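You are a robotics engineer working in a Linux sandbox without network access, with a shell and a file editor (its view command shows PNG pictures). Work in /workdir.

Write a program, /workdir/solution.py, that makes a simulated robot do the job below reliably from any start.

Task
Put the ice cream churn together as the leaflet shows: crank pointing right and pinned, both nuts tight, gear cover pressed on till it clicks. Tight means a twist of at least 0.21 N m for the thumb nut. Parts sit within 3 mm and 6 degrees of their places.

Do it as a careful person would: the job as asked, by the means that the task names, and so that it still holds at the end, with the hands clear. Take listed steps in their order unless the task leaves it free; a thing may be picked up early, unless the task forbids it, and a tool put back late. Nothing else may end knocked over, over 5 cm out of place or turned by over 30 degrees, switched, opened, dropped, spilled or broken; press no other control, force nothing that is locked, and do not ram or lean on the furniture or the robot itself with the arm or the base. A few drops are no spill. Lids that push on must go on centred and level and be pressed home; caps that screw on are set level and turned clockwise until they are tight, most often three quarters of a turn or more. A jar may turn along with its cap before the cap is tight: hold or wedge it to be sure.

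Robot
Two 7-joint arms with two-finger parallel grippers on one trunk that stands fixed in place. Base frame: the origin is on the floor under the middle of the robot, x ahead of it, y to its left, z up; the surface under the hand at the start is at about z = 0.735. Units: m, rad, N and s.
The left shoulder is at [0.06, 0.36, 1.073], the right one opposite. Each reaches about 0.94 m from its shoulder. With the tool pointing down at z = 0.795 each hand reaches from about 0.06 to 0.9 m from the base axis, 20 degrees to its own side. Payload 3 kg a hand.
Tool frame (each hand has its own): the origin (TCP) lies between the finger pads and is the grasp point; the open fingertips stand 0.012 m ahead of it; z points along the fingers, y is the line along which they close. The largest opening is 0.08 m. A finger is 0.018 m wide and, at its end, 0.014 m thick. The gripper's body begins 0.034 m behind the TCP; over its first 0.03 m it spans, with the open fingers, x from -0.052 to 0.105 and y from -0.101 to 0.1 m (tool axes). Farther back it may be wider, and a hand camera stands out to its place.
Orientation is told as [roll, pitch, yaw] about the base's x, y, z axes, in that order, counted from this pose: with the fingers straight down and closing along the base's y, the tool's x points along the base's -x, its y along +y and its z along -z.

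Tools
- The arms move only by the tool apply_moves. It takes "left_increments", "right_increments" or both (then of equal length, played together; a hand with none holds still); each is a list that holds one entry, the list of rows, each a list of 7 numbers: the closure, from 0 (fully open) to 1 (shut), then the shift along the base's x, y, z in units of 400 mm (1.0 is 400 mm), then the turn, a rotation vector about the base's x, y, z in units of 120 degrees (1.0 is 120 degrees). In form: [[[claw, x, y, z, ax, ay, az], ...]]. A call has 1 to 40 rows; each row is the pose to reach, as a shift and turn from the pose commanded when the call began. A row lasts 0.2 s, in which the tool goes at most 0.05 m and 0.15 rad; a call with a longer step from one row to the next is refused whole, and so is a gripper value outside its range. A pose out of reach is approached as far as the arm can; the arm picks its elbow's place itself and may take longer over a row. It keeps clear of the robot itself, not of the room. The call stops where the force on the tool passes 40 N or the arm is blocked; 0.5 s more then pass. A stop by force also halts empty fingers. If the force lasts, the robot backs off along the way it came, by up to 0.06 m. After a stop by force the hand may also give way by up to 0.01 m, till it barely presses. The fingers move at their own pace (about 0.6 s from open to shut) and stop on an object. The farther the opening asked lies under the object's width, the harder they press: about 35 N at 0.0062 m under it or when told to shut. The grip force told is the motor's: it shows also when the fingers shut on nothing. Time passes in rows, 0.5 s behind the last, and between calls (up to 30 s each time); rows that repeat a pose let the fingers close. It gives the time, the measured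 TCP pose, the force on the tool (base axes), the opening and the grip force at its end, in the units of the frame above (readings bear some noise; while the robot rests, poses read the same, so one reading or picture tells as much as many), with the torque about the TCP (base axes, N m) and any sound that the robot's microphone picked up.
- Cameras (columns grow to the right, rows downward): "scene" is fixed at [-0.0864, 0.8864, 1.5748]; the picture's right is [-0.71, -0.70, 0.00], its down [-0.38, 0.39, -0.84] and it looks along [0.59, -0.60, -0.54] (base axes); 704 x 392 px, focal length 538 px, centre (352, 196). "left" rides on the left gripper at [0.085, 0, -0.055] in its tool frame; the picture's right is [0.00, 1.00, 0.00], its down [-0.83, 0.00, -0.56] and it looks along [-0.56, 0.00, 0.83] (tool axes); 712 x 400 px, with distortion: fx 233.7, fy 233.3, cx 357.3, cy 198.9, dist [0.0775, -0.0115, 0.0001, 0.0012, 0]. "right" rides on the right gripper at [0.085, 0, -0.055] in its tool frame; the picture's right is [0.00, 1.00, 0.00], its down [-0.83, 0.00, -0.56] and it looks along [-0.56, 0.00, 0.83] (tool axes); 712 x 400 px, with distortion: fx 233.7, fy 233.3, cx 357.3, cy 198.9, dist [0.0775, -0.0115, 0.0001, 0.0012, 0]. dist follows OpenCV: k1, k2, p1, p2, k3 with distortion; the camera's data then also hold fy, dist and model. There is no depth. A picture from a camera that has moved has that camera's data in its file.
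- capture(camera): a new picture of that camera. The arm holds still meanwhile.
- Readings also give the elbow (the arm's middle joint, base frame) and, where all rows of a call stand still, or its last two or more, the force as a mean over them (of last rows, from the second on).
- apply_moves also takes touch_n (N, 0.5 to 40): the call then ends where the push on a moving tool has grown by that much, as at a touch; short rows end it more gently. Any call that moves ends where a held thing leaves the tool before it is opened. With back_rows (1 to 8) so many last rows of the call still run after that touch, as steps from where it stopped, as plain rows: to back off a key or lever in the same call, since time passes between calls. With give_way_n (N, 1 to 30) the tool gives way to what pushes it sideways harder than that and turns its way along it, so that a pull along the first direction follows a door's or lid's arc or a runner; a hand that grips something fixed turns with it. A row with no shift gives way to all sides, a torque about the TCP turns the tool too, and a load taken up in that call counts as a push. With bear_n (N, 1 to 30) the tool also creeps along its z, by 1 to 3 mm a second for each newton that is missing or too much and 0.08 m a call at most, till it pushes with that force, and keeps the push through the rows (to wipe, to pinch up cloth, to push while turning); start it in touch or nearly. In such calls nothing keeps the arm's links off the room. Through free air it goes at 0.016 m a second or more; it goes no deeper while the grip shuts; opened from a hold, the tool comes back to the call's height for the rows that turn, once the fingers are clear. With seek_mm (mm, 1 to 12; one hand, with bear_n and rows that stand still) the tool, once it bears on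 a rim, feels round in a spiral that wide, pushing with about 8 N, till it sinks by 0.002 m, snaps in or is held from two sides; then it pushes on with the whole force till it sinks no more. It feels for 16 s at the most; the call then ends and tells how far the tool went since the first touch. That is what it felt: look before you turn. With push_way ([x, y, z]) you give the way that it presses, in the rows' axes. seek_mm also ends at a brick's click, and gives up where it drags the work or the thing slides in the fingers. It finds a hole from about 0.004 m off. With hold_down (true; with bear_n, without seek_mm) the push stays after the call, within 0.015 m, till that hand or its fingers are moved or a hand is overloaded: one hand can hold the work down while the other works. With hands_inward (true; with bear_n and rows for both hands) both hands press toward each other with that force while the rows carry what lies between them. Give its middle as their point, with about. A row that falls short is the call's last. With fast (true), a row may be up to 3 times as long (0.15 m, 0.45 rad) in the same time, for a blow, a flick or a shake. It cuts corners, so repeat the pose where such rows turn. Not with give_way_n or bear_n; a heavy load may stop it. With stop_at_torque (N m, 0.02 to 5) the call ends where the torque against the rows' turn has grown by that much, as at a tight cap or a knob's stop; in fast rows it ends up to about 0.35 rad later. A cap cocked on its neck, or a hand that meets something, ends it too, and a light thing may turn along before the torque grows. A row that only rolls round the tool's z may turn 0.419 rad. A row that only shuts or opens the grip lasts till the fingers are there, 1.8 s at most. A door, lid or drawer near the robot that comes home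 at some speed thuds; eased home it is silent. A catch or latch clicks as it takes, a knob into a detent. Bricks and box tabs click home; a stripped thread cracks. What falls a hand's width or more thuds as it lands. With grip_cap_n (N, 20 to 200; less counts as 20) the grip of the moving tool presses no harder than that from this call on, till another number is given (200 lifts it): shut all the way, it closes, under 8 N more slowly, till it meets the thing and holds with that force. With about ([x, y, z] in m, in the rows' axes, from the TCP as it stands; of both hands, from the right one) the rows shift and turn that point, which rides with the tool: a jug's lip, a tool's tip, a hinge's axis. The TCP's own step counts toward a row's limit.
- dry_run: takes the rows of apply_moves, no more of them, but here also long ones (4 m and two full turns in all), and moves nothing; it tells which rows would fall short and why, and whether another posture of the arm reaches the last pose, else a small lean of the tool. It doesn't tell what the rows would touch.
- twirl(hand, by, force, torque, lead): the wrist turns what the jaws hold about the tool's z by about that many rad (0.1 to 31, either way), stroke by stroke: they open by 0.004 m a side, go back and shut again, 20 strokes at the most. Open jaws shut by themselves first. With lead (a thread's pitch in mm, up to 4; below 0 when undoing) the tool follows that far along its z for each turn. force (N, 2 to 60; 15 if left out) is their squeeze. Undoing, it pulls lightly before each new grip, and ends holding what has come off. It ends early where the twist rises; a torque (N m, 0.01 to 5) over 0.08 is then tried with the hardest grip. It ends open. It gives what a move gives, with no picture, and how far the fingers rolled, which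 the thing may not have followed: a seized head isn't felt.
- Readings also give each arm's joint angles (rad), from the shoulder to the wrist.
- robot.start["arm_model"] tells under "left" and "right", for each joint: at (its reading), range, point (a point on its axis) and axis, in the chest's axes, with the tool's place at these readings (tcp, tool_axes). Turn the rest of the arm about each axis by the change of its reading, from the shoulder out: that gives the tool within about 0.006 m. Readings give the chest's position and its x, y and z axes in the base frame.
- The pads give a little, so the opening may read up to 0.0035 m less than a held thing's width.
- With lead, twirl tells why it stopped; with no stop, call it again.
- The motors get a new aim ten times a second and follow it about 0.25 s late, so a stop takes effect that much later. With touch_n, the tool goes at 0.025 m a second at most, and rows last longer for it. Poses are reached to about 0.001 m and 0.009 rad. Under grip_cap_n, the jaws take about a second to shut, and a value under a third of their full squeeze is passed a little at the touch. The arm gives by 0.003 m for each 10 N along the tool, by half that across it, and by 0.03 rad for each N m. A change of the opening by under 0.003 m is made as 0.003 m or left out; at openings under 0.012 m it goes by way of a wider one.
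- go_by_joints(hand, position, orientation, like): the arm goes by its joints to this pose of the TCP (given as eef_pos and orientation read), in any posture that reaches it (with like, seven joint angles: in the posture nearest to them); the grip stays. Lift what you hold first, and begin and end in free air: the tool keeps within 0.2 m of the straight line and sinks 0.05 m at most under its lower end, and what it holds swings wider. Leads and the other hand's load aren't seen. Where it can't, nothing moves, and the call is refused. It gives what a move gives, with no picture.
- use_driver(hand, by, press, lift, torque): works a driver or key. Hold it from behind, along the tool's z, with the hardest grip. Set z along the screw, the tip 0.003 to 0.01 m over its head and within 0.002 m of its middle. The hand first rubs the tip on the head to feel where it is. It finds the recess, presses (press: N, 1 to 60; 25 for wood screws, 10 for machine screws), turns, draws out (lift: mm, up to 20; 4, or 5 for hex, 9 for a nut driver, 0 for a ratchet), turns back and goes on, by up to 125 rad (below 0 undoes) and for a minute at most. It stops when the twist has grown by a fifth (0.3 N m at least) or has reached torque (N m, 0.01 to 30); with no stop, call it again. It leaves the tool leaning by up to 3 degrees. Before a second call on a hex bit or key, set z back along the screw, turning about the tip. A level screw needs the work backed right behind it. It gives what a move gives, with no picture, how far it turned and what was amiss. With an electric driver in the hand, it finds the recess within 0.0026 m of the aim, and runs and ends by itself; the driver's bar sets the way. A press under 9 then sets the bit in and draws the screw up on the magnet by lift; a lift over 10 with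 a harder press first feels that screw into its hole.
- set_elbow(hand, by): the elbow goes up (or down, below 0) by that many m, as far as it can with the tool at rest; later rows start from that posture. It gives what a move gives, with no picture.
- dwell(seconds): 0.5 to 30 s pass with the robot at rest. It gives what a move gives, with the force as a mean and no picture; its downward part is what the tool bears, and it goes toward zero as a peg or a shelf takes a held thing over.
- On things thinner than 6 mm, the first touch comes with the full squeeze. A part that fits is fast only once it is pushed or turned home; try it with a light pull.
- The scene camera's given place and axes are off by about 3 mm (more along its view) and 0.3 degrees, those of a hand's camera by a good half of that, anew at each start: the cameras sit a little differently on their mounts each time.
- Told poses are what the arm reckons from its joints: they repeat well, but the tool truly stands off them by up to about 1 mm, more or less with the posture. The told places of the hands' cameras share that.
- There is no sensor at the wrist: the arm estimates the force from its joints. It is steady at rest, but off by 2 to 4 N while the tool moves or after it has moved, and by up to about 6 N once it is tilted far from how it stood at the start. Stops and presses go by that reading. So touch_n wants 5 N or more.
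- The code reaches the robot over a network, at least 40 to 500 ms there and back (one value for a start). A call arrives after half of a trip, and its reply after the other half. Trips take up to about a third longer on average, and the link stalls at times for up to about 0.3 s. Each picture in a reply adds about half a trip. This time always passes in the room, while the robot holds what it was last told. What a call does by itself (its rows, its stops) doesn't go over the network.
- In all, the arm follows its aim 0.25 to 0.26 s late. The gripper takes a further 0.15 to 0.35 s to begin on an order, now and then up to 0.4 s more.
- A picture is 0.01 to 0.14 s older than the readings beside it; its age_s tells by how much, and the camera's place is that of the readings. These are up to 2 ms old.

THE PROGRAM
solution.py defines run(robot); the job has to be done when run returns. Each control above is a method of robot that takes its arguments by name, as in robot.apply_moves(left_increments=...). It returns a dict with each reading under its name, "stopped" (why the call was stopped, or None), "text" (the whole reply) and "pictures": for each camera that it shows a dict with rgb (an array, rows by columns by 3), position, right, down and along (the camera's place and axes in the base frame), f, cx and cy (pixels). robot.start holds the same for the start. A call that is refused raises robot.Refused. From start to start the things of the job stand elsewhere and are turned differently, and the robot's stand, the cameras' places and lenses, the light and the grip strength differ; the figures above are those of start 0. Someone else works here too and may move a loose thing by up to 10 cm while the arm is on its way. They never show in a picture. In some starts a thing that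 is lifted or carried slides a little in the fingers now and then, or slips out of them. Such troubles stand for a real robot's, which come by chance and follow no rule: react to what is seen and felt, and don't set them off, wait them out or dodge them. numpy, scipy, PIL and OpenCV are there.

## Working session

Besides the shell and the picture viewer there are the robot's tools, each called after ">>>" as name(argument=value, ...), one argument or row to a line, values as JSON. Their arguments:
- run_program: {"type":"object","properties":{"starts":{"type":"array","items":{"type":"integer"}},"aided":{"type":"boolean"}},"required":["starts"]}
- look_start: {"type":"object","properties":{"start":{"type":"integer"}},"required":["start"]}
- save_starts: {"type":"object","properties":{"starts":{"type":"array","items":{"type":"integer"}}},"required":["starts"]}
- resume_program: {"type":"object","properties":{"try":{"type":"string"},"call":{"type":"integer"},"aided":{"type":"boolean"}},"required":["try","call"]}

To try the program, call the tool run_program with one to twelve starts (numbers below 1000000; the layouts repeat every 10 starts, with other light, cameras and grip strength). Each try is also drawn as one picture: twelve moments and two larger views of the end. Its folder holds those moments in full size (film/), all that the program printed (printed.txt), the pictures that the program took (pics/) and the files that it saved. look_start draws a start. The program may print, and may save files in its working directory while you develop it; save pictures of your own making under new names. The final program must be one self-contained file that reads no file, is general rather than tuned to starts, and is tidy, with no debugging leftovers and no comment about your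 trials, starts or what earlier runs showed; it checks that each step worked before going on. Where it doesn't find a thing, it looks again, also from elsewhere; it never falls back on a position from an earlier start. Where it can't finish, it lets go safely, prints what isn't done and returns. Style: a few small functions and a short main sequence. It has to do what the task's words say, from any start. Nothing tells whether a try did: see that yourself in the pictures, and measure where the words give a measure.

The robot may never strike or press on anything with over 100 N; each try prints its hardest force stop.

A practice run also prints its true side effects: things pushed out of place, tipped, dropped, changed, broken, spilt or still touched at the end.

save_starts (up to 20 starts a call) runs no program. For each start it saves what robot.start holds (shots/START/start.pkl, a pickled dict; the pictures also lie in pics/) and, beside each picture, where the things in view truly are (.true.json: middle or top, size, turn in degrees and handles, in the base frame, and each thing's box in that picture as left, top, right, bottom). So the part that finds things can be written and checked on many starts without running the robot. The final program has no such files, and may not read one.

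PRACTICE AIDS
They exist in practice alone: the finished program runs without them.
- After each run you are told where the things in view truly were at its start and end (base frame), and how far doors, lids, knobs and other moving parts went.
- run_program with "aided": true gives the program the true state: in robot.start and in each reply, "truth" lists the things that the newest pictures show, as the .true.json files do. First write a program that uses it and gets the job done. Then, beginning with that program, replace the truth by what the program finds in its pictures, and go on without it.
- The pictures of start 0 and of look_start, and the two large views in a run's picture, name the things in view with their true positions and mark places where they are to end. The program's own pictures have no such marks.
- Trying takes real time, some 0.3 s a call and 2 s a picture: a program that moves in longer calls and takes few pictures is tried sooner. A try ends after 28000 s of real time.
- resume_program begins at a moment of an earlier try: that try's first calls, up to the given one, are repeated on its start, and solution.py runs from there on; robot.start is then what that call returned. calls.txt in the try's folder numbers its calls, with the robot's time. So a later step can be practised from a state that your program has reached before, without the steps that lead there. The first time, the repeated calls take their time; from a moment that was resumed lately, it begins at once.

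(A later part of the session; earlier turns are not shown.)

>>> run_program(
  starts=[60,61,62,63,64,65,66,67,68,69],
  aided=true,
)

```text
start 60: the program ran to its end; ended at 1493 s after 648 calls; force stops 0; side effects: churn lid was dropped, not set down; churn pack front was dropped, not set down; churn gear was dropped, not set down; churn nut1 was dropped, not set down; churn pack back was dropped, not set down; churn nut0 was dropped, not set down; picture: runs/049_start60/film.png
truly, at the start (base frame, m): churn tub middle [0.758, 0.097, 0.809], turned -91.0 degrees; cream can middle [0.848, 0.311, 0.784], turned -89.0 degrees; churn dasher middle [0.842, 0.416, 0.799], turned -92.0 degrees; can lid middle [0.733, 0.288, 0.746], turned -98.0 degrees; freezer pack middle [0.764, 0.411, 0.79], turned -91.0 degrees; freezer pack middle [0.691, 0.479, 0.79], turned -79.0 degrees; gear frame middle [0.888, -0.18, 0.745], turned -83.0 degrees; drive gear middle [0.749, -0.131, 0.748], turned -114.0 degrees; churn crank middle [0.679, -0.13, 0.747], turned -90.0 degrees; crank pin middle [0.625, -0.065, 0.753], turned -90.0 degrees; thumb nut middle [0.584, 0.264, 0.744], turned -58.0 degrees; thumb nut middle [0.608, 0.167, 0.744], turned -79.0 degrees; gear cover middle [0.714, -0.258, 0.747], turned -123.0 degrees
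truly, at the end (base frame, m): churn tub middle [0.722, 0.089, 0.809], turned -86.0 degrees; cream can middle [0.723, 0.089, 0.798], turned -99.0 degrees; churn dasher middle [0.722, 0.089, 0.817], turned -86.0 degrees; can lid middle [0.722, 0.089, 0.851], turned -55.0 degrees; freezer pack middle [0.672, 0.086, 0.804], turned 94.0 degrees; freezer pack middle [0.772, 0.093, 0.804], turned -86.0 degrees; gear frame middle [0.691, 0.087, 0.873], turned -86.0 degrees; churn crank middle [0.624, 0.047, 0.873], turned -86.0 degrees; crank pin middle [0.626, 0.083, 0.88], turned -97.0 degrees; thumb nut middle [0.715, 0.186, 0.88], turned -71.0 degrees; thumb nut middle [0.73, -0.008, 0.88], turned -83.0 degrees; gear cover middle [0.723, 0.09, 0.892], turned -93.0 degrees
can: staged 1
lid: staged 2
pack: stopped in row 3 (left hand): the held thing left the tool; the commanded pose is now the measured one
pack: staged 3
pack: staged 4
nut: staged 5
nut: staged 6
gear: staged 7
gear: the gear does not lie as planned

start 61: the program ran to its end; ended at 1678 s after 729 calls; force stops 0; side effects: churn can was dropped, not set down; churn frame was dropped, not set down; churn gear was dropped, not set down; churn nut0 was dropped, not set down; picture: runs/049_start61/film.png
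truly, at the start (base frame, m): churn tub middle [0.803, 0.095, 0.809], turned -94.0 degrees; cream can middle [0.873, 0.312, 0.784], turned -98.0 degrees; churn dasher middle [0.848, 0.432, 0.799], turned -117.0 degrees; can lid middle [0.719, 0.303, 0.746], turned -73.0 degrees; freezer pack middle [0.723, 0.439, 0.79], turned -95.0 degrees; freezer pack middle [0.605, 0.427, 0.79], turned -92.0 degrees; gear frame middle [0.873, -0.204, 0.745], turned -87.0 degrees; drive gear middle [0.719, -0.26, 0.748], turned -81.0 degrees; churn crank middle [0.719, -0.149, 0.747], turned -70.0 degrees; crank pin middle [0.625, -0.065, 0.753], turned -90.0 degrees; thumb nut middle [0.62, 0.324, 0.744], turned -102.0 degrees; thumb nut middle [0.588, 0.141, 0.744], turned -73.0 degrees; gear cover middle [0.652, -0.286, 0.747], turned -57.0 degrees
truly, at the end (base frame, m): churn tub middle [0.734, 0.13, 0.809], turned -92.0 degrees; cream can middle [0.734, 0.13, 0.798], turned -175.0 degrees; can lid middle [0.734, 0.13, 0.851], turned -48.0 degrees; freezer pack middle [0.683, 0.132, 0.804], turned 88.0 degrees; freezer pack middle [0.784, 0.128, 0.804], turned -93.0 degrees; gear frame middle [0.703, 0.13, 0.873], turned -92.0 degrees; churn crank middle [0.631, 0.098, 0.873], turned -92.0 degrees; crank pin middle [0.638, 0.133, 0.88], turned -47.0 degrees; thumb nut middle [0.73, 0.033, 0.88], turned -136.0 degrees; thumb nut middle [0.738, 0.227, 0.88], turned -103.0 degrees; gear cover middle [0.734, 0.129, 0.892], turned 124.0 degrees
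can: staged 1
frame: staged 2
nut: staged 3
gear: the gear does not lie as planned
gear: staged 4
gear: the gear does not lie as planned
cover: staged 5
crank: staged 6
pin: staged 7

start 62: the program crashed; ended at 568 s after 273 calls; force stops 0; side effects: none; picture: runs/049_start62/film.png
truly, at the start (base frame, m): churn tub middle [0.826, 0.109, 0.809], turned -95.0 degrees; cream can middle [0.848, 0.301, 0.784], turned -90.0 degrees; churn dasher middle [0.842, 0.451, 0.799], turned -92.0 degrees; can lid middle [0.745, 0.285, 0.746], turned -90.0 degrees; freezer pack middle [0.762, 0.405, 0.79], turned -92.0 degrees; freezer pack middle [0.68, 0.405, 0.79], turned -91.0 degrees; gear frame middle [0.872, -0.189, 0.745], turned -72.0 degrees; drive gear middle [0.716, -0.272, 0.748], turned -94.0 degrees; churn crank middle [0.677, -0.15, 0.747], turned -107.0 degrees; crank pin middle [0.625, -0.065, 0.753], turned -90.0 degrees; thumb nut middle [0.589, 0.329, 0.744], turned -111.0 degrees; thumb nut middle [0.642, 0.127, 0.744], turned -63.0 degrees; gear cover middle [0.641, -0.278, 0.747], turned -60.0 degrees
truly, at the end (base frame, m): churn tub middle [0.725, 0.084, 0.809], turned -90.0 degrees; cream can middle [0.859, 0.173, 0.773], turned -173.0 degrees; churn dasher middle [0.842, 0.451, 0.799], turned -92.0 degrees; can lid middle [0.745, 0.285, 0.746], turned -90.0 degrees; freezer pack middle [0.762, 0.405, 0.79], turned -92.0 degrees; freezer pack middle [0.68, 0.405, 0.79], turned -91.0 degrees; gear frame middle [0.872, -0.189, 0.745], turned -72.0 degrees; drive gear middle [0.716, -0.272, 0.748], turned -94.0 degrees; churn crank middle [0.677, -0.15, 0.747], turned -107.0 degrees; crank pin middle [0.625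, -0.065, 0.753], turned -90.0 degrees; thumb nut middle [0.589, 0.329, 0.744], turned -111.0 degrees; thumb nut middle [0.637, 0.178, 0.749], turned 19.0 degrees; gear cover middle [0.641, -0.278, 0.747], turned -60.0 degrees; leaflet middle [1.065, 0.227, 0.868], turned -82.0 degrees
tub: staged 1
can: staged 2
can: stopped in row 5 (left hand): the held thing left the tool; the commanded pose is now the measured one
can: something has been moved
can: something has been moved
can: something has been moved
can: something has been moved
dev stop: something has been moved

start 63: the program crashed; ended at 493 s after 200 calls; force stops 0; side effects: none; picture: runs/049_start63/film.png
truly, at the start (base frame, m): churn tub middle [0.811, 0.107, 0.809], turned -87.0 degrees; cream can middle [0.849, 0.307, 0.784], turned -103.0 degrees; churn dasher middle [0.838, 0.414, 0.799], turned -94.0 degrees; can lid middle [0.733, 0.304, 0.746], turned -111.0 degrees; freezer pack middle [0.752, 0.45, 0.79], turned -101.0 degrees; freezer pack middle [0.608, 0.426, 0.79], turned -87.0 degrees; gear frame middle [0.894, -0.142, 0.745], turned -85.0 degrees; drive gear middle [0.707, -0.264, 0.748], turned -77.0 degrees; churn crank middle [0.723, -0.138, 0.747], turned -108.0 degrees; crank pin middle [0.625, -0.065, 0.753], turned -90.0 degrees; thumb nut middle [0.574, 0.191, 0.744], turned -96.0 degrees; thumb nut middle [0.68, 0.179, 0.744], turned -118.0 degrees; gear cover middle [0.6, -0.22, 0.747], turned -59.0 degrees
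truly, at the end (base frame, m): churn tub middle [0.726, 0.079, 0.809], turned -93.0 degrees; cream can middle [0.726, 0.079, 0.798], turned -115.0 degrees; churn dasher middle [0.942, 0.231, 0.76], turned -95.0 degrees; can lid middle [0.733, 0.304, 0.746], turned -111.0 degrees; freezer pack middle [0.752, 0.45, 0.79], turned -101.0 degrees; freezer pack middle [0.608, 0.426, 0.79], turned -87.0 degrees; gear frame middle [0.894, -0.142, 0.745], turned -85.0 degrees; drive gear middle [0.707, -0.264, 0.748], turned -77.0 degrees; churn crank middle [0.723, -0.138, 0.747], turned -108.0 degrees; crank pin middle [0.625, -0.065, 0.753], turned -90.0 degrees; thumb nut middle [0.574, 0.191, 0.744], turned -96.0 degrees; thumb nut middle [0.676, 0.55, 0.744], turned -93.0 degrees; gear cover middle [0.6, -0.22, 0.747], turned -59.0 degrees
dasher: staged 1
dasher: no way to get at the pack
dasher: no way to get at the pack
dasher: no way to get at the pack
dasher: no way to get at the pack
dev stop: no way to get at the pack

start 64: the program crashed; ended at 450 s after 203 calls; force stops 0; side effects: none; picture: runs/049_start64/film.png
truly, at the start (base frame, m): churn tub middle [0.759, 0.11, 0.809], turned -93.0 degrees; cream can middle [0.874, 0.291, 0.784], turned -111.0 degrees; churn dasher middle [0.864, 0.406, 0.799], turned -97.0 degrees; can lid middle [0.723, 0.325, 0.746], turned -97.0 degrees; freezer pack middle [0.745, 0.451, 0.79], turned -94.0 degrees; freezer pack middle [0.641, 0.463, 0.79], turned -65.0 degrees; gear frame middle [0.86, -0.161, 0.745], turned -103.0 degrees; drive gear middle [0.706, -0.281, 0.748], turned -108.0 degrees; churn crank middle [0.621, -0.136, 0.747], turned -88.0 degrees; crank pin middle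 [0.625, -0.065, 0.753], turned -90.0 degrees; thumb nut middle [0.603, 0.309, 0.744], turned -89.0 degrees; thumb nut middle [0.602, 0.237, 0.744], turned -81.0 degrees; gear cover middle [0.62, -0.256, 0.747], turned -70.0 degrees
truly, at the end (base frame, m): churn tub middle [0.725, 0.085, 0.809], turned -90.0 degrees; cream can middle [0.725, 0.084, 0.798], turned -178.0 degrees; churn dasher middle [0.848, 0.273, 0.768], turned 89.0 degrees; can lid middle [0.723, 0.325, 0.746], turned -97.0 degrees; freezer pack middle [0.745, 0.451, 0.79], turned -94.0 degrees; freezer pack middle [0.641, 0.463, 0.79], turned -65.0 degrees; gear frame middle [0.86, -0.161, 0.745], turned -103.0 degrees; drive gear middle [0.706, -0.281, 0.748], turned -108.0 degrees; churn crank middle [0.621, -0.136, 0.747], turned -88.0 degrees; crank pin middle [0.625, -0.065, 0.753], turned -90.0 degrees; thumb nut middle [0.603, 0.309, 0.744], turned -89.0 degrees; thumb nut middle [0.602, 0.237, 0.744], turned -81.0 degrees; gear cover middle [0.62, -0.256, 0.747], turned -70.0 degrees; leaflet middle [1.093, 0.127, 0.868], turned -88.0 degrees
dasher: staged 1
dasher: the dasher is not on its seat
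dasher: the dasher is not on its seat
dasher: the dasher is not on its seat
dasher: the dasher is not on its seat
dev stop: the dasher is not on its seat

start 65: the program ran to its end; ended at 1691 s after 646 calls; force stops 0; side effects: none; picture: runs/049_start65/film.png
truly, at the start (base frame, m): churn tub middle [0.776, 0.085, 0.809], turned -92.0 degrees; cream can middle [0.859, 0.271, 0.784], turned -111.0 degrees; churn dasher middle [0.967, 0.362, 0.799], turned -79.0 degrees; can lid middle [0.73, 0.304, 0.746], turned -69.0 degrees; freezer pack middle [0.768, 0.451, 0.79], turned -91.0 degrees; freezer pack middle [0.685, 0.481, 0.79], turned -75.0 degrees; gear frame middle [0.839, -0.173, 0.745], turned -86.0 degrees; drive gear middle [0.716, -0.247, 0.748], turned -98.0 degrees; churn crank middle [0.633, -0.142, 0.747], turned -75.0 degrees; crank pin middle [0.625, -0.065, 0.753], turned -90.0 degrees; thumb nut middle [0.63, 0.305, 0.744], turned -71.0 degrees; thumb nut middle [0.633, 0.139, 0.744], turned -112.0 degrees; gear cover middle [0.611, -0.279, 0.747], turned -124.0 degrees
truly, at the end (base frame, m): churn tub middle [0.725, 0.086, 0.809], turned -87.0 degrees; cream can middle [0.724, 0.087, 0.798], turned -20.0 degrees; can lid middle [0.724, 0.087, 0.851], turned -144.0 degrees; freezer pack middle [0.674, 0.084, 0.804], turned 93.0 degrees; freezer pack middle [0.776, 0.088, 0.804], turned -87.0 degrees; gear frame middle [0.693, 0.085, 0.873], turned -87.0 degrees; churn crank middle [0.624, 0.046, 0.873], turned -87.0 degrees; crank pin middle [0.628, 0.081, 0.88], turned -144.0 degrees; thumb nut middle [0.719, 0.183, 0.88], turned -100.0 degrees; thumb nut middle [0.73, -0.011, 0.88], turned -135.0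 degrees; gear cover middle [0.725, 0.086, 0.892], turned -98.0 degrees
can: something has been moved
dasher: staged 1
nut: staged 2
nut: staged 3
pin: staged 4

start 66: the program crashed; ended at 1143 s after 501 calls; force stops 0; side effects: none; picture: runs/049_start66/film.png
truly, at the start (base frame, m): churn tub middle [0.794, 0.099, 0.809], turned -77.0 degrees; cream can middle [0.848, 0.31, 0.784], turned -78.0 degrees; churn dasher middle [0.852, 0.445, 0.799], turned -87.0 degrees; can lid middle [0.741, 0.308, 0.746], turned -86.0 degrees; freezer pack middle [0.732, 0.433, 0.79], turned -92.0 degrees; freezer pack middle [0.626, 0.418, 0.79], turned -97.0 degrees; gear frame middle [0.864, -0.181, 0.745], turned -88.0 degrees; drive gear middle [0.737, -0.299, 0.748], turned -65.0 degrees; churn crank middle [0.716, -0.099, 0.747], turned -93.0 degrees; crank pin middle [0.625, -0.065, 0.753], turned -90.0 degrees; thumb nut middle [0.578, 0.266, 0.744], turned -108.0 degrees; thumb nut middle [0.602, 0.158, 0.744], turned -118.0 degrees; gear cover middle [0.613, -0.209, 0.747], turned -77.0 degrees
truly, at the end (base frame, m): churn tub middle [0.726, 0.081, 0.809], turned -90.0 degrees; cream can middle [0.725, 0.081, 0.798], turned 100.0 degrees; churn dasher middle [0.851, 0.453, 0.768], turned 88.0 degrees; can lid middle [0.741, 0.307, 0.746], turned -86.0 degrees; freezer pack middle [0.729, 0.436, 0.79], turned -95.0 degrees; freezer pack middle [0.626, 0.418, 0.79], turned -97.0 degrees; gear frame middle [0.864, -0.181, 0.745], turned -88.0 degrees; drive gear middle [0.737, -0.299, 0.748], turned -65.0 degrees; churn crank middle [0.716, -0.099, 0.747], turned -93.0 degrees; crank pin middle [0.625, -0.065, 0.753], turned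 -90.0 degrees; thumb nut middle [0.578, 0.266, 0.744], turned -108.0 degrees; thumb nut middle [0.602, 0.158, 0.744], turned -118.0 degrees; gear cover middle [0.613, -0.209, 0.747], turned -77.0 degrees; leaflet middle [1.054, 0.181, 0.868], turned -95.0 degrees
can: staged 1
can: staged 2
can: the hand has met something
can: stopped in row 2 (left hand): the arm was blocked; the commanded pose is now the measured one
can: the hand has met something
can: the can does not lie as planned
dasher: stopped in row 6 (left hand): the held thing left the tool; the commanded pose is now the measured one
dasher: stopped in row 5 (left hand): the held thing left the tool; the commanded pose is now the measured one
dasher: the dasher is not on its seat
dasher: the dasher is not on its seat
dasher: the dasher is not on its seat
dasher: the dasher is not on its seat
dev stop: the dasher is not on its seat

start 67: the program crashed; ended at 629 s after 271 calls; force stops 0; side effects: none; picture: runs/049_start67/film.png
truly, at the start (base frame, m): churn tub middle [0.791, 0.083, 0.809], turned -93.0 degrees; cream can middle [0.879, 0.286, 0.784], turned -102.0 degrees; churn dasher middle [0.865, 0.417, 0.799], turned -107.0 degrees; can lid middle [0.74, 0.284, 0.746], turned -113.0 degrees; freezer pack middle [0.742, 0.455, 0.79], turned -108.0 degrees; freezer pack middle [0.638, 0.457, 0.79], turned -103.0 degrees; gear frame middle [0.866, -0.203, 0.745], turned -87.0 degrees; drive gear middle [0.704, -0.244, 0.748], turned -90.0 degrees; churn crank middle [0.688, -0.158, 0.747], turned -86.0 degrees; crank pin middle [0.625, -0.065, 0.753], turned -90.0 degrees; thumb nut middle [0.649, 0.335, 0.744], turned -91.0 degrees; thumb nut middle [0.66,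 0.155, 0.744], turned -56.0 degrees; gear cover middle [0.608, -0.281, 0.747], turned -97.0 degrees
truly, at the end (base frame, m): churn tub middle [0.724, 0.084, 0.809], turned -88.0 degrees; cream can middle [0.724, 0.084, 0.798], turned 147.0 degrees; churn dasher middle [0.832, 0.313, 0.768], turned 73.0 degrees; can lid middle [0.74, 0.284, 0.746], turned -113.0 degrees; freezer pack middle [0.742, 0.455, 0.79], turned -108.0 degrees; freezer pack middle [0.638, 0.457, 0.79], turned -103.0 degrees; gear frame middle [0.866, -0.203, 0.745], turned -87.0 degrees; drive gear middle [0.704, -0.244, 0.748], turned -90.0 degrees; churn crank middle [0.688, -0.158, 0.747], turned -86.0 degrees; crank pin middle [0.625, -0.065, 0.753], turned -90.0 degrees; thumb nut middle [0.649, 0.335, 0.744], turned -91.0 degrees; thumb nut middle [0.6, 0.224, 0.744], turned -27.0 degrees; gear cover middle [0.608, -0.281, 0.747], turned -97.0 degrees; leaflet middle [1.084, 0.111, 0.868], turned -84.0 degrees
can: staged 1
dasher: staged 2
dasher: the dasher is not on its seat
dasher: the dasher is not on its seat
dasher: the dasher is not on its seat
dasher: the dasher is not on its seat
dev stop: the dasher is not on its seat

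start 68: the program crashed; ended at 1487 s after 603 calls; force stops 0; side effects: churn cover on the floor; churn nut0 was dropped, not set down; churn dasher was dropped, not set down; churn nut1 was dropped, not set down; churn pack front was dropped, not set down; picture: runs/049_start68/film.png
truly, at the start (base frame, m): churn tub middle [0.78, 0.097, 0.809], turned -82.0 degrees; cream can middle [0.845, 0.28, 0.784], turned -92.0 degrees; churn dasher middle [0.856, 0.41, 0.799], turned -104.0 degrees; can lid middle [0.745, 0.285, 0.746], turned -90.0 degrees; freezer pack middle [0.772, 0.439, 0.79], turned -93.0 degrees; freezer pack middle [0.644, 0.401, 0.79], turned -106.0 degrees; gear frame middle [0.861, -0.168, 0.745], turned -91.0 degrees; drive gear middle [0.74, -0.267, 0.748], turned -69.0 degrees; churn crank middle [0.686, -0.129, 0.747], turned -89.0 degrees; crank pin middle [0.625, -0.065, 0.753], turned -90.0 degrees; thumb nut middle [0.666, 0.297, 0.744], turned -86.0 degrees; thumb nut middle [0.621, 0.13, 0.744], turned -105.0 degrees; gear cover middle [0.594, -0.194, 0.747], turned -62.0 degrees
truly, at the end (base frame, m): churn tub middle [0.726, 0.078, 0.809], turned -92.0 degrees; cream can middle [0.727, 0.079, 0.798], turned -135.0 degrees; can lid middle [0.726, 0.078, 0.851], turned 18.0 degrees; freezer pack middle [0.675, 0.081, 0.804], turned 87.0 degrees; freezer pack middle [0.777, 0.077, 0.804], turned -93.0 degrees; gear frame middle [0.695, 0.079, 0.873], turned -92.0 degrees; drive gear middle [0.726, 0.078, 0.884], turned -1.0 degrees; churn crank middle [0.686, -0.129, 0.747], turned -89.0 degrees; crank pin middle [0.625, -0.065, 0.753], turned -90.0 degrees; thumb nut middle [0.73, 0.175,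 0.88], turned -106.0 degrees; thumb nut middle [0.722, -0.019, 0.88], turned -126.0 degrees; gear cover middle [0.071, -0.359, 0.013], turned 102.0 degrees; leaflet middle [1.023, 0.231, 0.868], turned -87.0 degrees
tub: staged 1
dasher: staged 2
pack: staged 3
nut: staged 4
cover: staged 5
cover: the cover is not on its seat
cover: the cover is not on its seat
cover: the cover is not on its seat
cover: the cover is not on its seat
dev stop: the cover is not on its seat

start 69: the program crashed; ended at 4091 s after 1923 calls; force stops 0; side effects: churn crank is still touched; churn lid was dropped, not set down; churn pack front was dropped, not set down; churn nut0 was dropped, not set down; picture: runs/049_start69/film.png
truly, at the start (base frame, m): churn tub middle [0.798, 0.107, 0.809], turned -97.0 degrees; cream can middle [0.855, 0.289, 0.784], turned -94.0 degrees; churn dasher middle [0.88, 0.419, 0.799], turned -85.0 degrees; can lid middle [0.756, 0.33, 0.746], turned -89.0 degrees; freezer pack middle [0.753, 0.457, 0.79], turned -75.0 degrees; freezer pack middle [0.649, 0.415, 0.79], turned -98.0 degrees; gear frame middle [0.884, -0.192, 0.745], turned -89.0 degrees; drive gear middle [0.748, -0.294, 0.748], turned -125.0 degrees; churn crank middle [0.748, -0.08, 0.747], turned -91.0 degrees; crank pin middle [0.625, -0.065, 0.753], turned -90.0 degrees; thumb nut middle [0.679, 0.305, 0.744], turned -92.0 degrees; thumb nut middle [0.655, 0.152, 0.744], turned -70.0 degrees; gear cover middle [0.641, -0.28, 0.747], turned -127.0 degrees
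truly, at the end (base frame, m): churn tub middle [0.554, 0.069, 0.809], turned 166.0 degrees; can lid middle [0.555, 0.069, 0.851], turned 34.0 degrees; freezer pack middle [0.543, 0.017, 0.804], turned 168.0 degrees; freezer pack middle [0.567, 0.116, 0.804], turned -14.0 degrees; gear frame middle [0.563, 0.1, 0.873], turned 166.0 degrees; churn crank middle [0.554, -0.078, 0.874], turned -15.0 degrees; crank pin middle [0.625, -0.065, 0.753], turned -88.0 degrees; gear cover middle [0.555, 0.07, 0.892], turned -72.0 degrees
can: stopped in row 1 (left hand): the held thing left the tool; the commanded pose is now the measured one
can: staged 1
lid: staged 2
pack: staged 3
pack: stopped in row 6 (left hand): the held thing left the tool; the commanded pose is now the measured one
pack: stopped in row 4 (left hand): the held thing left the tool; the commanded pose is now the measured one
pack: staged 4
pack: stopped in row 4 (left hand): the held thing left the tool; the commanded pose is now the measured one
pack: the pack does not go in
pack: the pack does not go in
pack: the pack does not go in
nut: stopped in row 3 (left hand): the held thing left the tool; the commanded pose is now the measured one
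nut: staged 6
nut: stopped in row 5 (left hand): the held thing left the tool; the commanded pose is now the measured one
gear: the gear does not lie as planned
gear: staged 7
cover: staged 8
cover: stopped in row 5 (right hand): the held thing left the tool; the commanded pose is now the measured one
crank: stopped in row 3 (right hand): the held thing left the tool; the commanded pose is now the measured one
crank: the crank does not go in
crank: the crank does not go in
crank: the crank does not go in
crank: the crank does not go in
dev stop: the crank does not go in
```

```bash
cd /workdir; F='STAGED|RECOVER|find|take|PUT|SHOVE|DRAG|PULL|CHECK|LEAN|left the|blocked|====='; for r in 62 63; do echo == $r; grep -E "$F" runs/049_start$r/log.txt | grep -v "RECOVER staged" | cut -c1-150 | head -48; done
```

```text
== 62
#0 ===== tub t=0 cpu 1
#10 take nut left (639.8 127.4 750.0 -25.2 0.0 0.0) -> (625.0 225.0 750.0 -0.0 0.0 0.0) cpu 41
#20 PUT DOWN nut (625.0 225.0 750.0) tilt 0
#23 STAGED DROP nut (628.7 200.6 915.0 -6.3 0.0 0.0) up 165
#35 find nut wide (635.4 177.1 748.0) yaw -68 tilt 90 
#47 find nut near (636.0 177.8 748.0) yaw -70 tilt 90 true-est (1.0 0.2 1.0) yaw 0 tilt 90/90
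#59 PULLED (824.7 109.3 735.0 -5.9 0.0 0.0) goal (722.0 80.0 735.0 0.0 0.0 0.0) [('left', '(645.4 52.3 912.4 -69.6 -0.2 -0.0)')]
#68 find tub wide (723.6 83.2 809.2) yaw 0 tilt 0 true-est (1.4 0.8 -0.2) yaw -0 tilt 0/0
#68 ===== can t=156 cpu 62
#68 take can left (845.6 300.2 823.0 1.8 -6.0 0.0) -> (723.4 83.4 837.0 -44.6 -6.0 0.0) cpu 63
#80 STAGED DROP can (846.1 300.3 911.5 1.8 -6.0 -0.0) up 88
#92 find can wide (841.1 299.1 784.0) yaw -13 tilt 0 
#104 find can near (842.2 299.3 784.0) yaw -58 tilt 0 true-est (0.8 -0.3 -0.0) yaw 0 tilt 0/0
#104 take can left (841.8 299.3 823.0 2.1 -6.0 0.0) -> (723.4 83.4 837.0 -44.6 -6.0 0.0) cpu 73
#115     l (841.5 299.3 956.1 1.9 -5.9 0.1) F (-0.3 0.8 -0.1) w26.1 the held thing left the tool 
#115 RECOVER stopped in row 5 (left hand): the held thing left the tool; the commanded pose is now the measured one
#115 PUT DOWN can (841.5 299.1 823.0) tilt 6
#129 find can wide (857.1 173.6 772.7) yaw 98 tilt 90 
#141 find can near (858.2 173.2 772.7) yaw 97 tilt 90 true-est (0.8 -0.2 0.3) yaw 0 tilt 90/90
#141 take can left (851.5 213.4 778.9 -93.6 -34.6 18.3) -> (725.0 590.7 779.2 -90.0 -36.0 0.0) cpu 84
#148 CHECK lost ['can', 'frame']
#148 RECOVER something has been moved
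#158 find frame wide (871.1 -189.0 745.3) yaw 18 tilt 0 
#158 find can wide (857.1 173.4 772.7) yaw 97 tilt 90 
#169 find frame near (872.2 -189.0 745.3) yaw 18 tilt 0 true-est (-0.2 -0.0 -0.3) yaw 0 tilt 0/0
#182 find can near (858.1 173.4 772.7) yaw 97 tilt 90 true-est (0.9 -0.4 0.3) yaw 0 tilt 90/90
#182 take can left (851.4 213.5 778.9 -93.6 -34.6 18.3) -> (725.0 590.7 779.2 -90.0 -36.0 0.0) cpu 103
#189 CHECK lost ['can', 'frame']
#189 RECOVER something has been moved
#199 find frame wide (871.0 -189.2 745.3) yaw 18 tilt 0 
#199 find can wide (857.1 173.5 772.7) yaw 98 tilt 90 
#210 find frame near (872.2 -189.1 745.3) yaw 18 tilt 0 true-est (-0.2 0.1 -0.3) yaw 0 tilt 0/0
#223 find can near (858.1 173.5 772.7) yaw 97 tilt 90 true-est (0.9 -0.5 0.3) yaw 0 tilt 90/90
#223 take can left (851.3 213.7 778.9 -93.4 -34.6 18.3) -> (725.0 590.7 779.2 -90.0 -36.0 0.0) cpu 120
#230 CHECK lost ['can', 'frame']
#230 RECOVER something has been moved
#242 find frame wide (871.1 -188.7 745.3) yaw 18 tilt 0 
#242 find can wide (857.4 173.0 772.7) yaw -83 tilt 90 
#253 find frame near (872.2 -189.0 745.3) yaw 18 tilt 0 true-est (-0.2 -0.0 -0.3) yaw 0 tilt 0/0
#266 find can near (858.2 173.6 772.7) yaw 97 tilt 90 true-est (0.8 -0.6 0.3) yaw 0 tilt 90/90
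#266 take can left (851.5 213.7 778.9 -93.5 -34.6 18.3) -> (725.0 590.7 779.2 -90.0 -36.0 0.0) cpu 137
#273 CHECK lost ['can', 'frame']
#273 RECOVER something has been moved
== 63
#0 ===== tub t=0 cpu 1
#10 take nut left (680.2 177.1 750.0 -24.7 0.0 0.0) -> (675.0 550.0 750.0 -0.0 0.0 0.0) cpu 42
#20 PUT DOWN nut (675.0 550.0 750.0) tilt 0
#39 find nut near (675.6 549.9 744.0) yaw 138 tilt 0 true-est (0.4 0.1 -0.0) yaw 0 tilt 0/0
#51 PULLED (811.1 104.9 735.0 2.8 0.0 0.0) goal (722.0 80.0 735.0 0.0 0.0 0.0) [('left', '(642.4 58.8 913.2 -74.8 -0.1 -0.0)')]
#60 find tub wide (725.8 77.3 809.2) yaw -3 tilt 0 true-est (0.2 1.7 -0.2) yaw 0 tilt 0/0
#60 ===== can t=140 cpu 58
#60 take can left (849.0 306.2 823.0 -35.9 -6.0 0.0) -> (725.6 77.5 837.0 -48.1 -6.0 0.0) cpu 59
#82 ===== dasher t=188 cpu 61
#82 take dasher left (837.9 412.9 855.0 -4.0 0.0 0.0) -> (725.8 79.2 873.0 -3.0 0.0 0.0) cpu 72
#95 STAGED DROP dasher (807.3 322.2 1020.0 -3.7 -0.0 -0.0) up 165
#109 find dasher wide LOST
#123 find dasher wide (941.4 228.9 760.2) yaw 175 tilt 90 
#133 find dasher near (940.9 229.9 760.2) yaw 175 tilt 90 true-est (1.1 1.1 -0.2) yaw 0 tilt 90/90
#133 SHOVE pack (752.2 448.7 789.8) yaw -11 tilt 0
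#133 RECOVER no way to get at the pack
#142 find pack wide (752.1 448.6 789.8) yaw -11 tilt 0 
#154 find pack near (752.2 449.3 789.8) yaw -11 tilt 0 true-est (-0.2 0.7 0.2) yaw 0 tilt 0/0
#154 SHOVE pack (752.2 449.3 789.8) yaw -11 tilt 0
#154 RECOVER no way to get at the pack
#164 find pack wide (752.4 448.7 789.8) yaw -11 tilt 0 
#178 find pack near (752.2 449.2 789.8) yaw -11 tilt 0 true-est (-0.2 0.8 0.2) yaw -0 tilt 0/0
#178 SHOVE pack (752.2 449.2 789.8) yaw -11 tilt 0
#178 RECOVER no way to get at the pack
#188 find pack wide (752.0 448.4 789.8) yaw -11 tilt 0 
#200 find pack near (752.3 449.3 789.8) yaw -11 tilt 0 true-est (-0.3 0.7 0.2) yaw 0 tilt 0/0
#200 SHOVE pack (752.3 449.3 789.8) yaw -11 tilt 0
#200 RECOVER no way to get at the pack
```

```bash
cd /workdir; F='STAGED|RECOVER|find|take|PUT|SHOVE|DRAG|PULL|CHECK|LEAN|left the|blocked|====='; for r in 66; do echo == $r; grep -E "$F|TOUCH|took" runs/049_start$r/log.txt | grep -v "RECOVER staged" | cut -c1-160 | head -70; done
```

```text
== 66
#0 ===== tub t=0 cpu 1
#22 PULLED (795.0 99.0 735.0 12.8 0.0 0.0) goal (722.0 80.0 735.0 0.0 0.0 0.0) [('left', '(641.0 65.7 912.8 -80.0 0.1 0.1)')]
#31 find tub wide (727.1 81.8 809.2) yaw 0 tilt 0 true-est (-1.1 0.2 -0.2) yaw -0 tilt 0/0
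#31 ===== can t=88 cpu 47
#31 take can left (848.7 310.1 823.0 1.5 -6.0 0.0) -> (726.9 82.0 837.0 -44.8 -6.0 0.0) cpu 48
#41   took w74.6
#43 STAGED DROP can (847.8 309.6 946.1 1.5 -6.0 0.0) up 123
#50 CHECK lost ['can', 'dasher']
#55 find dasher wide LOST
#55 find can wide (808.2 408.5 772.7) yaw -36 tilt 90 
#67 find can near (808.8 407.7 772.7) yaw 143 tilt 90 true-est (0.2 0.3 0.3) yaw 0 tilt 90/90
#72 CHECK lost ['dasher', 'pack']
#81 find pack wide (729.8 436.3 789.8) yaw -5 tilt 0 
#81 find dasher wide (857.3 451.1 798.0) yaw -82 tilt 0 
#93 find pack near (729.8 435.9 789.8) yaw -5 tilt 0 true-est (-0.8 0.1 0.2) yaw 0 tilt 0/0
#103 find dasher near (856.7 450.7 798.0) yaw -82 tilt 0 true-est (-0.7 0.3 1.0) yaw -0 tilt 0/0
#103 take dasher left (856.1 450.6 855.0 8.3 -12.0 0.0) -> (849.4 525.0 855.0 -0.0 -12.0 0.0) cpu 110
#112   took w8.6
#112 PUT DOWN dasher (849.4 525.0 855.0) tilt 12
#114 STAGED DROP dasher (856.6 450.4 1007.1 8.3 -12.0 0.0) up 152
#128 find dasher wide (858.0 451.0 798.0) yaw -82 tilt 0 
#138 find dasher near (856.7 450.2 798.0) yaw 8 tilt 0 true-est (-0.7 0.8 1.0) yaw -0 tilt 0/0
#138 take dasher left (856.1 450.1 855.0 8.2 -12.0 0.0) -> (849.4 525.0 855.0 -0.0 -12.0 0.0) cpu 127
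#147   took w8.6
#147 PUT DOWN dasher (849.4 525.0 855.0) tilt 12
#151     l (849.8 525.1 854.9 0.1 -12.0 -0.1) F (0.1 -0.9 0.6) w8.6 TOUCH 
#164 find dasher near (849.3 524.4 798.0) yaw 90 tilt 0 true-est (-0.3 0.6 1.0) yaw 0 tilt 0/0
#164 take can left (837.4 381.7 779.3 -27.5 15.5 31.3) -> (675.0 588.5 780.3 90.0 18.0 -0.0) cpu 134
#172     l (835.2 372.8 804.4 -27.6 14.5 31.0) F (-0.6 -1.3 0.5) w79.9 the arm was blocked (forearm on something out {'the left forearm leant on something, up t
#172 RECOVER the hand has met something
#172 take can left (836.6 380.1 779.3 -27.7 15.5 31.3) -> (675.0 588.5 780.3 90.0 18.0 -0.0) cpu 136
#179     l (828.8 372.2 805.3 -27.3 15.8 31.3) F (1.1 -0.9 1.2) w79.9 the arm was blocked {'the left forearm leant on something, up to 102 N': '', 'hardest pres
#179 RECOVER stopped in row 2 (left hand): the arm was blocked; the commanded pose is now the measured one
#179 take can left (839.0 384.1 779.3 -27.2 15.5 31.3) -> (675.0 588.5 780.3 90.0 18.0 -0.0) cpu 138
#187     l (837.6 379.3 799.1 -27.2 15.1 31.1) F (1.0 -0.1 0.3) w79.9 the arm was blocked (forearm on something out {'the left forearm leant on something, up to
#187 RECOVER the hand has met something
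#187 take can left (839.1 383.9 779.3 -27.5 15.5 31.3) -> (675.0 588.5 780.3 90.0 18.0 -0.0) cpu 140
#193 RECOVER the can does not lie as planned
#205 find can wide (805.1 404.1 772.7) yaw -35 tilt 90 
#217 find can near (805.2 403.0 772.7) yaw 144 tilt 90 true-est (-0.2 -0.0 0.3) yaw 0 tilt 90/90
#217 take can left (834.4 377.6 779.3 -26.3 15.5 31.3) -> (675.0 588.5 780.3 90.0 18.0 -0.0) cpu 151
#228   took w75.2
#228 PUT DOWN can (675.0 588.5 780.3) tilt 18
#232     l (675.1 588.8 779.8 90.0 17.8 0.3) F (0.5 1.3 -1.6) w75.2 TOUCH {'hardest press of base, trunk or arm so far': '45 N'}
#248 find can near (676.1 548.8 772.7) yaw 90 tilt 90 true-est (-1.1 0.2 0.3) yaw 0 tilt 90/90
#248 take can left (676.3 590.7 778.0 89.8 48.0 0.0) -> (670.4 547.3 826.0 30.0 -42.0 -0.0) cpu 157
#258   took w75.6
#258 PUT DOWN can (670.4 547.3 826.0) tilt 42
#262     l (670.4 548.5 834.3 29.8 -41.9 0.3) F (-0.1 -0.6 1.8) w75.6 TOUCH {'hardest press of base, trunk or arm so far': '45 N'}
#263     l (669.9 548.5 834.1 29.8 -41.9 0.3) F (0.4 -1.4 1.5) w75.6 TOUCH {'hardest press of base, trunk or arm so far': '45 N'}
#264     l (670.6 548.7 833.7 29.9 -41.9 0.3) F (0.9 -0.8 2.9) w75.6 TOUCH {'hardest press of base, trunk or arm so far': '45 N'}
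#279 find can near (676.1 553.3 784.0) yaw -120 tilt 0 true-est (0.9 0.7 -0.0) yaw 0 tilt 180/0
#279 take can left (676.1 553.3 823.0 15.4 0.0 0.0) -> (727.1 81.8 837.0 -44.8 0.0 0.0) cpu 161
#289   took w75.2
#296     l (726.0 80.3 837.5 -45.5 0.3 0.3) F (0.5 -0.4 -3.6) w75.2 TOUCH {'hardest press of base, trunk or arm so far': '45 N'}
#301 ===== dasher t=689 cpu 162
#301 take dasher left (848.7 524.4 855.0 -0.5 -12.0 -0.0) -> (723.7 81.2 872.9 -0.3 -12.0 0.0) cpu 163
#311   took w8.6
#312     l (849.0 524.4 1007.9 -0.3 -12.0 -0.2) F (-0.4 0.1 0.6) w0.0 the held thing left the tool {'heard': 'thud', 'hardest press of base, trunk or arm so far
#312 RECOVER stopped in row 6 (left hand): the held thing left the tool; the commanded pose is now the measured one
#325 find dasher wide (851.6 553.0 798.0) yaw -1 tilt 0 
#335 find dasher near (851.3 552.3 798.0) yaw -91 tilt 0 true-est (-0.3 -0.3 1.0) yaw -0 tilt 0/0
#335 take dasher left (850.7 552.2 855.0 -0.7 -12.0 -0.0) -> (723.7 81.2 872.9 -0.3 -12.0 0.0) cpu 173
#344   took w8.6
#345     l (851.1 552.1 992.0 -0.6 -12.2 0.2) F (-0.3 -1.6 0.6) w0.0 the held thing left the tool {'hardest press of base, trunk or arm so far': '45 N'}
#345 RECOVER stopped in row 5 (left hand): the held thing left the tool; the commanded pose is now the measured one
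#357 find dasher wide (854.1 457.2 760.2) yaw 90 tilt 90 
#367 find dasher near LOST
#380 find dasher wide LOST
#390 RECOVER the dasher is not on its seat
```

```bash
cd /workdir && ls && wc -l src/*.py
```

```text
dev
pics
runs
shots
solution.py
src
start0
states
  191 src/a_geom.py
  243 src/b_see.py
  165 src/c_parts.py
  155 src/d_arm.py
  200 src/e_plan.py
  132 src/f_bench.py
  395 src/g_job.py
 1481 total
ctx7: dislodge (pull tub by ear) works on robot (039_start7).
ctx7: lying pack stood up OK (040_start18); grazing grips cost +4.
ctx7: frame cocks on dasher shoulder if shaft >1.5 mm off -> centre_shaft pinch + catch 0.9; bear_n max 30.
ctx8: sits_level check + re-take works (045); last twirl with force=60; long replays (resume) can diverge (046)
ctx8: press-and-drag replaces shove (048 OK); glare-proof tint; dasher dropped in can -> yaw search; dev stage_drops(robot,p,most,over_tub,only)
```

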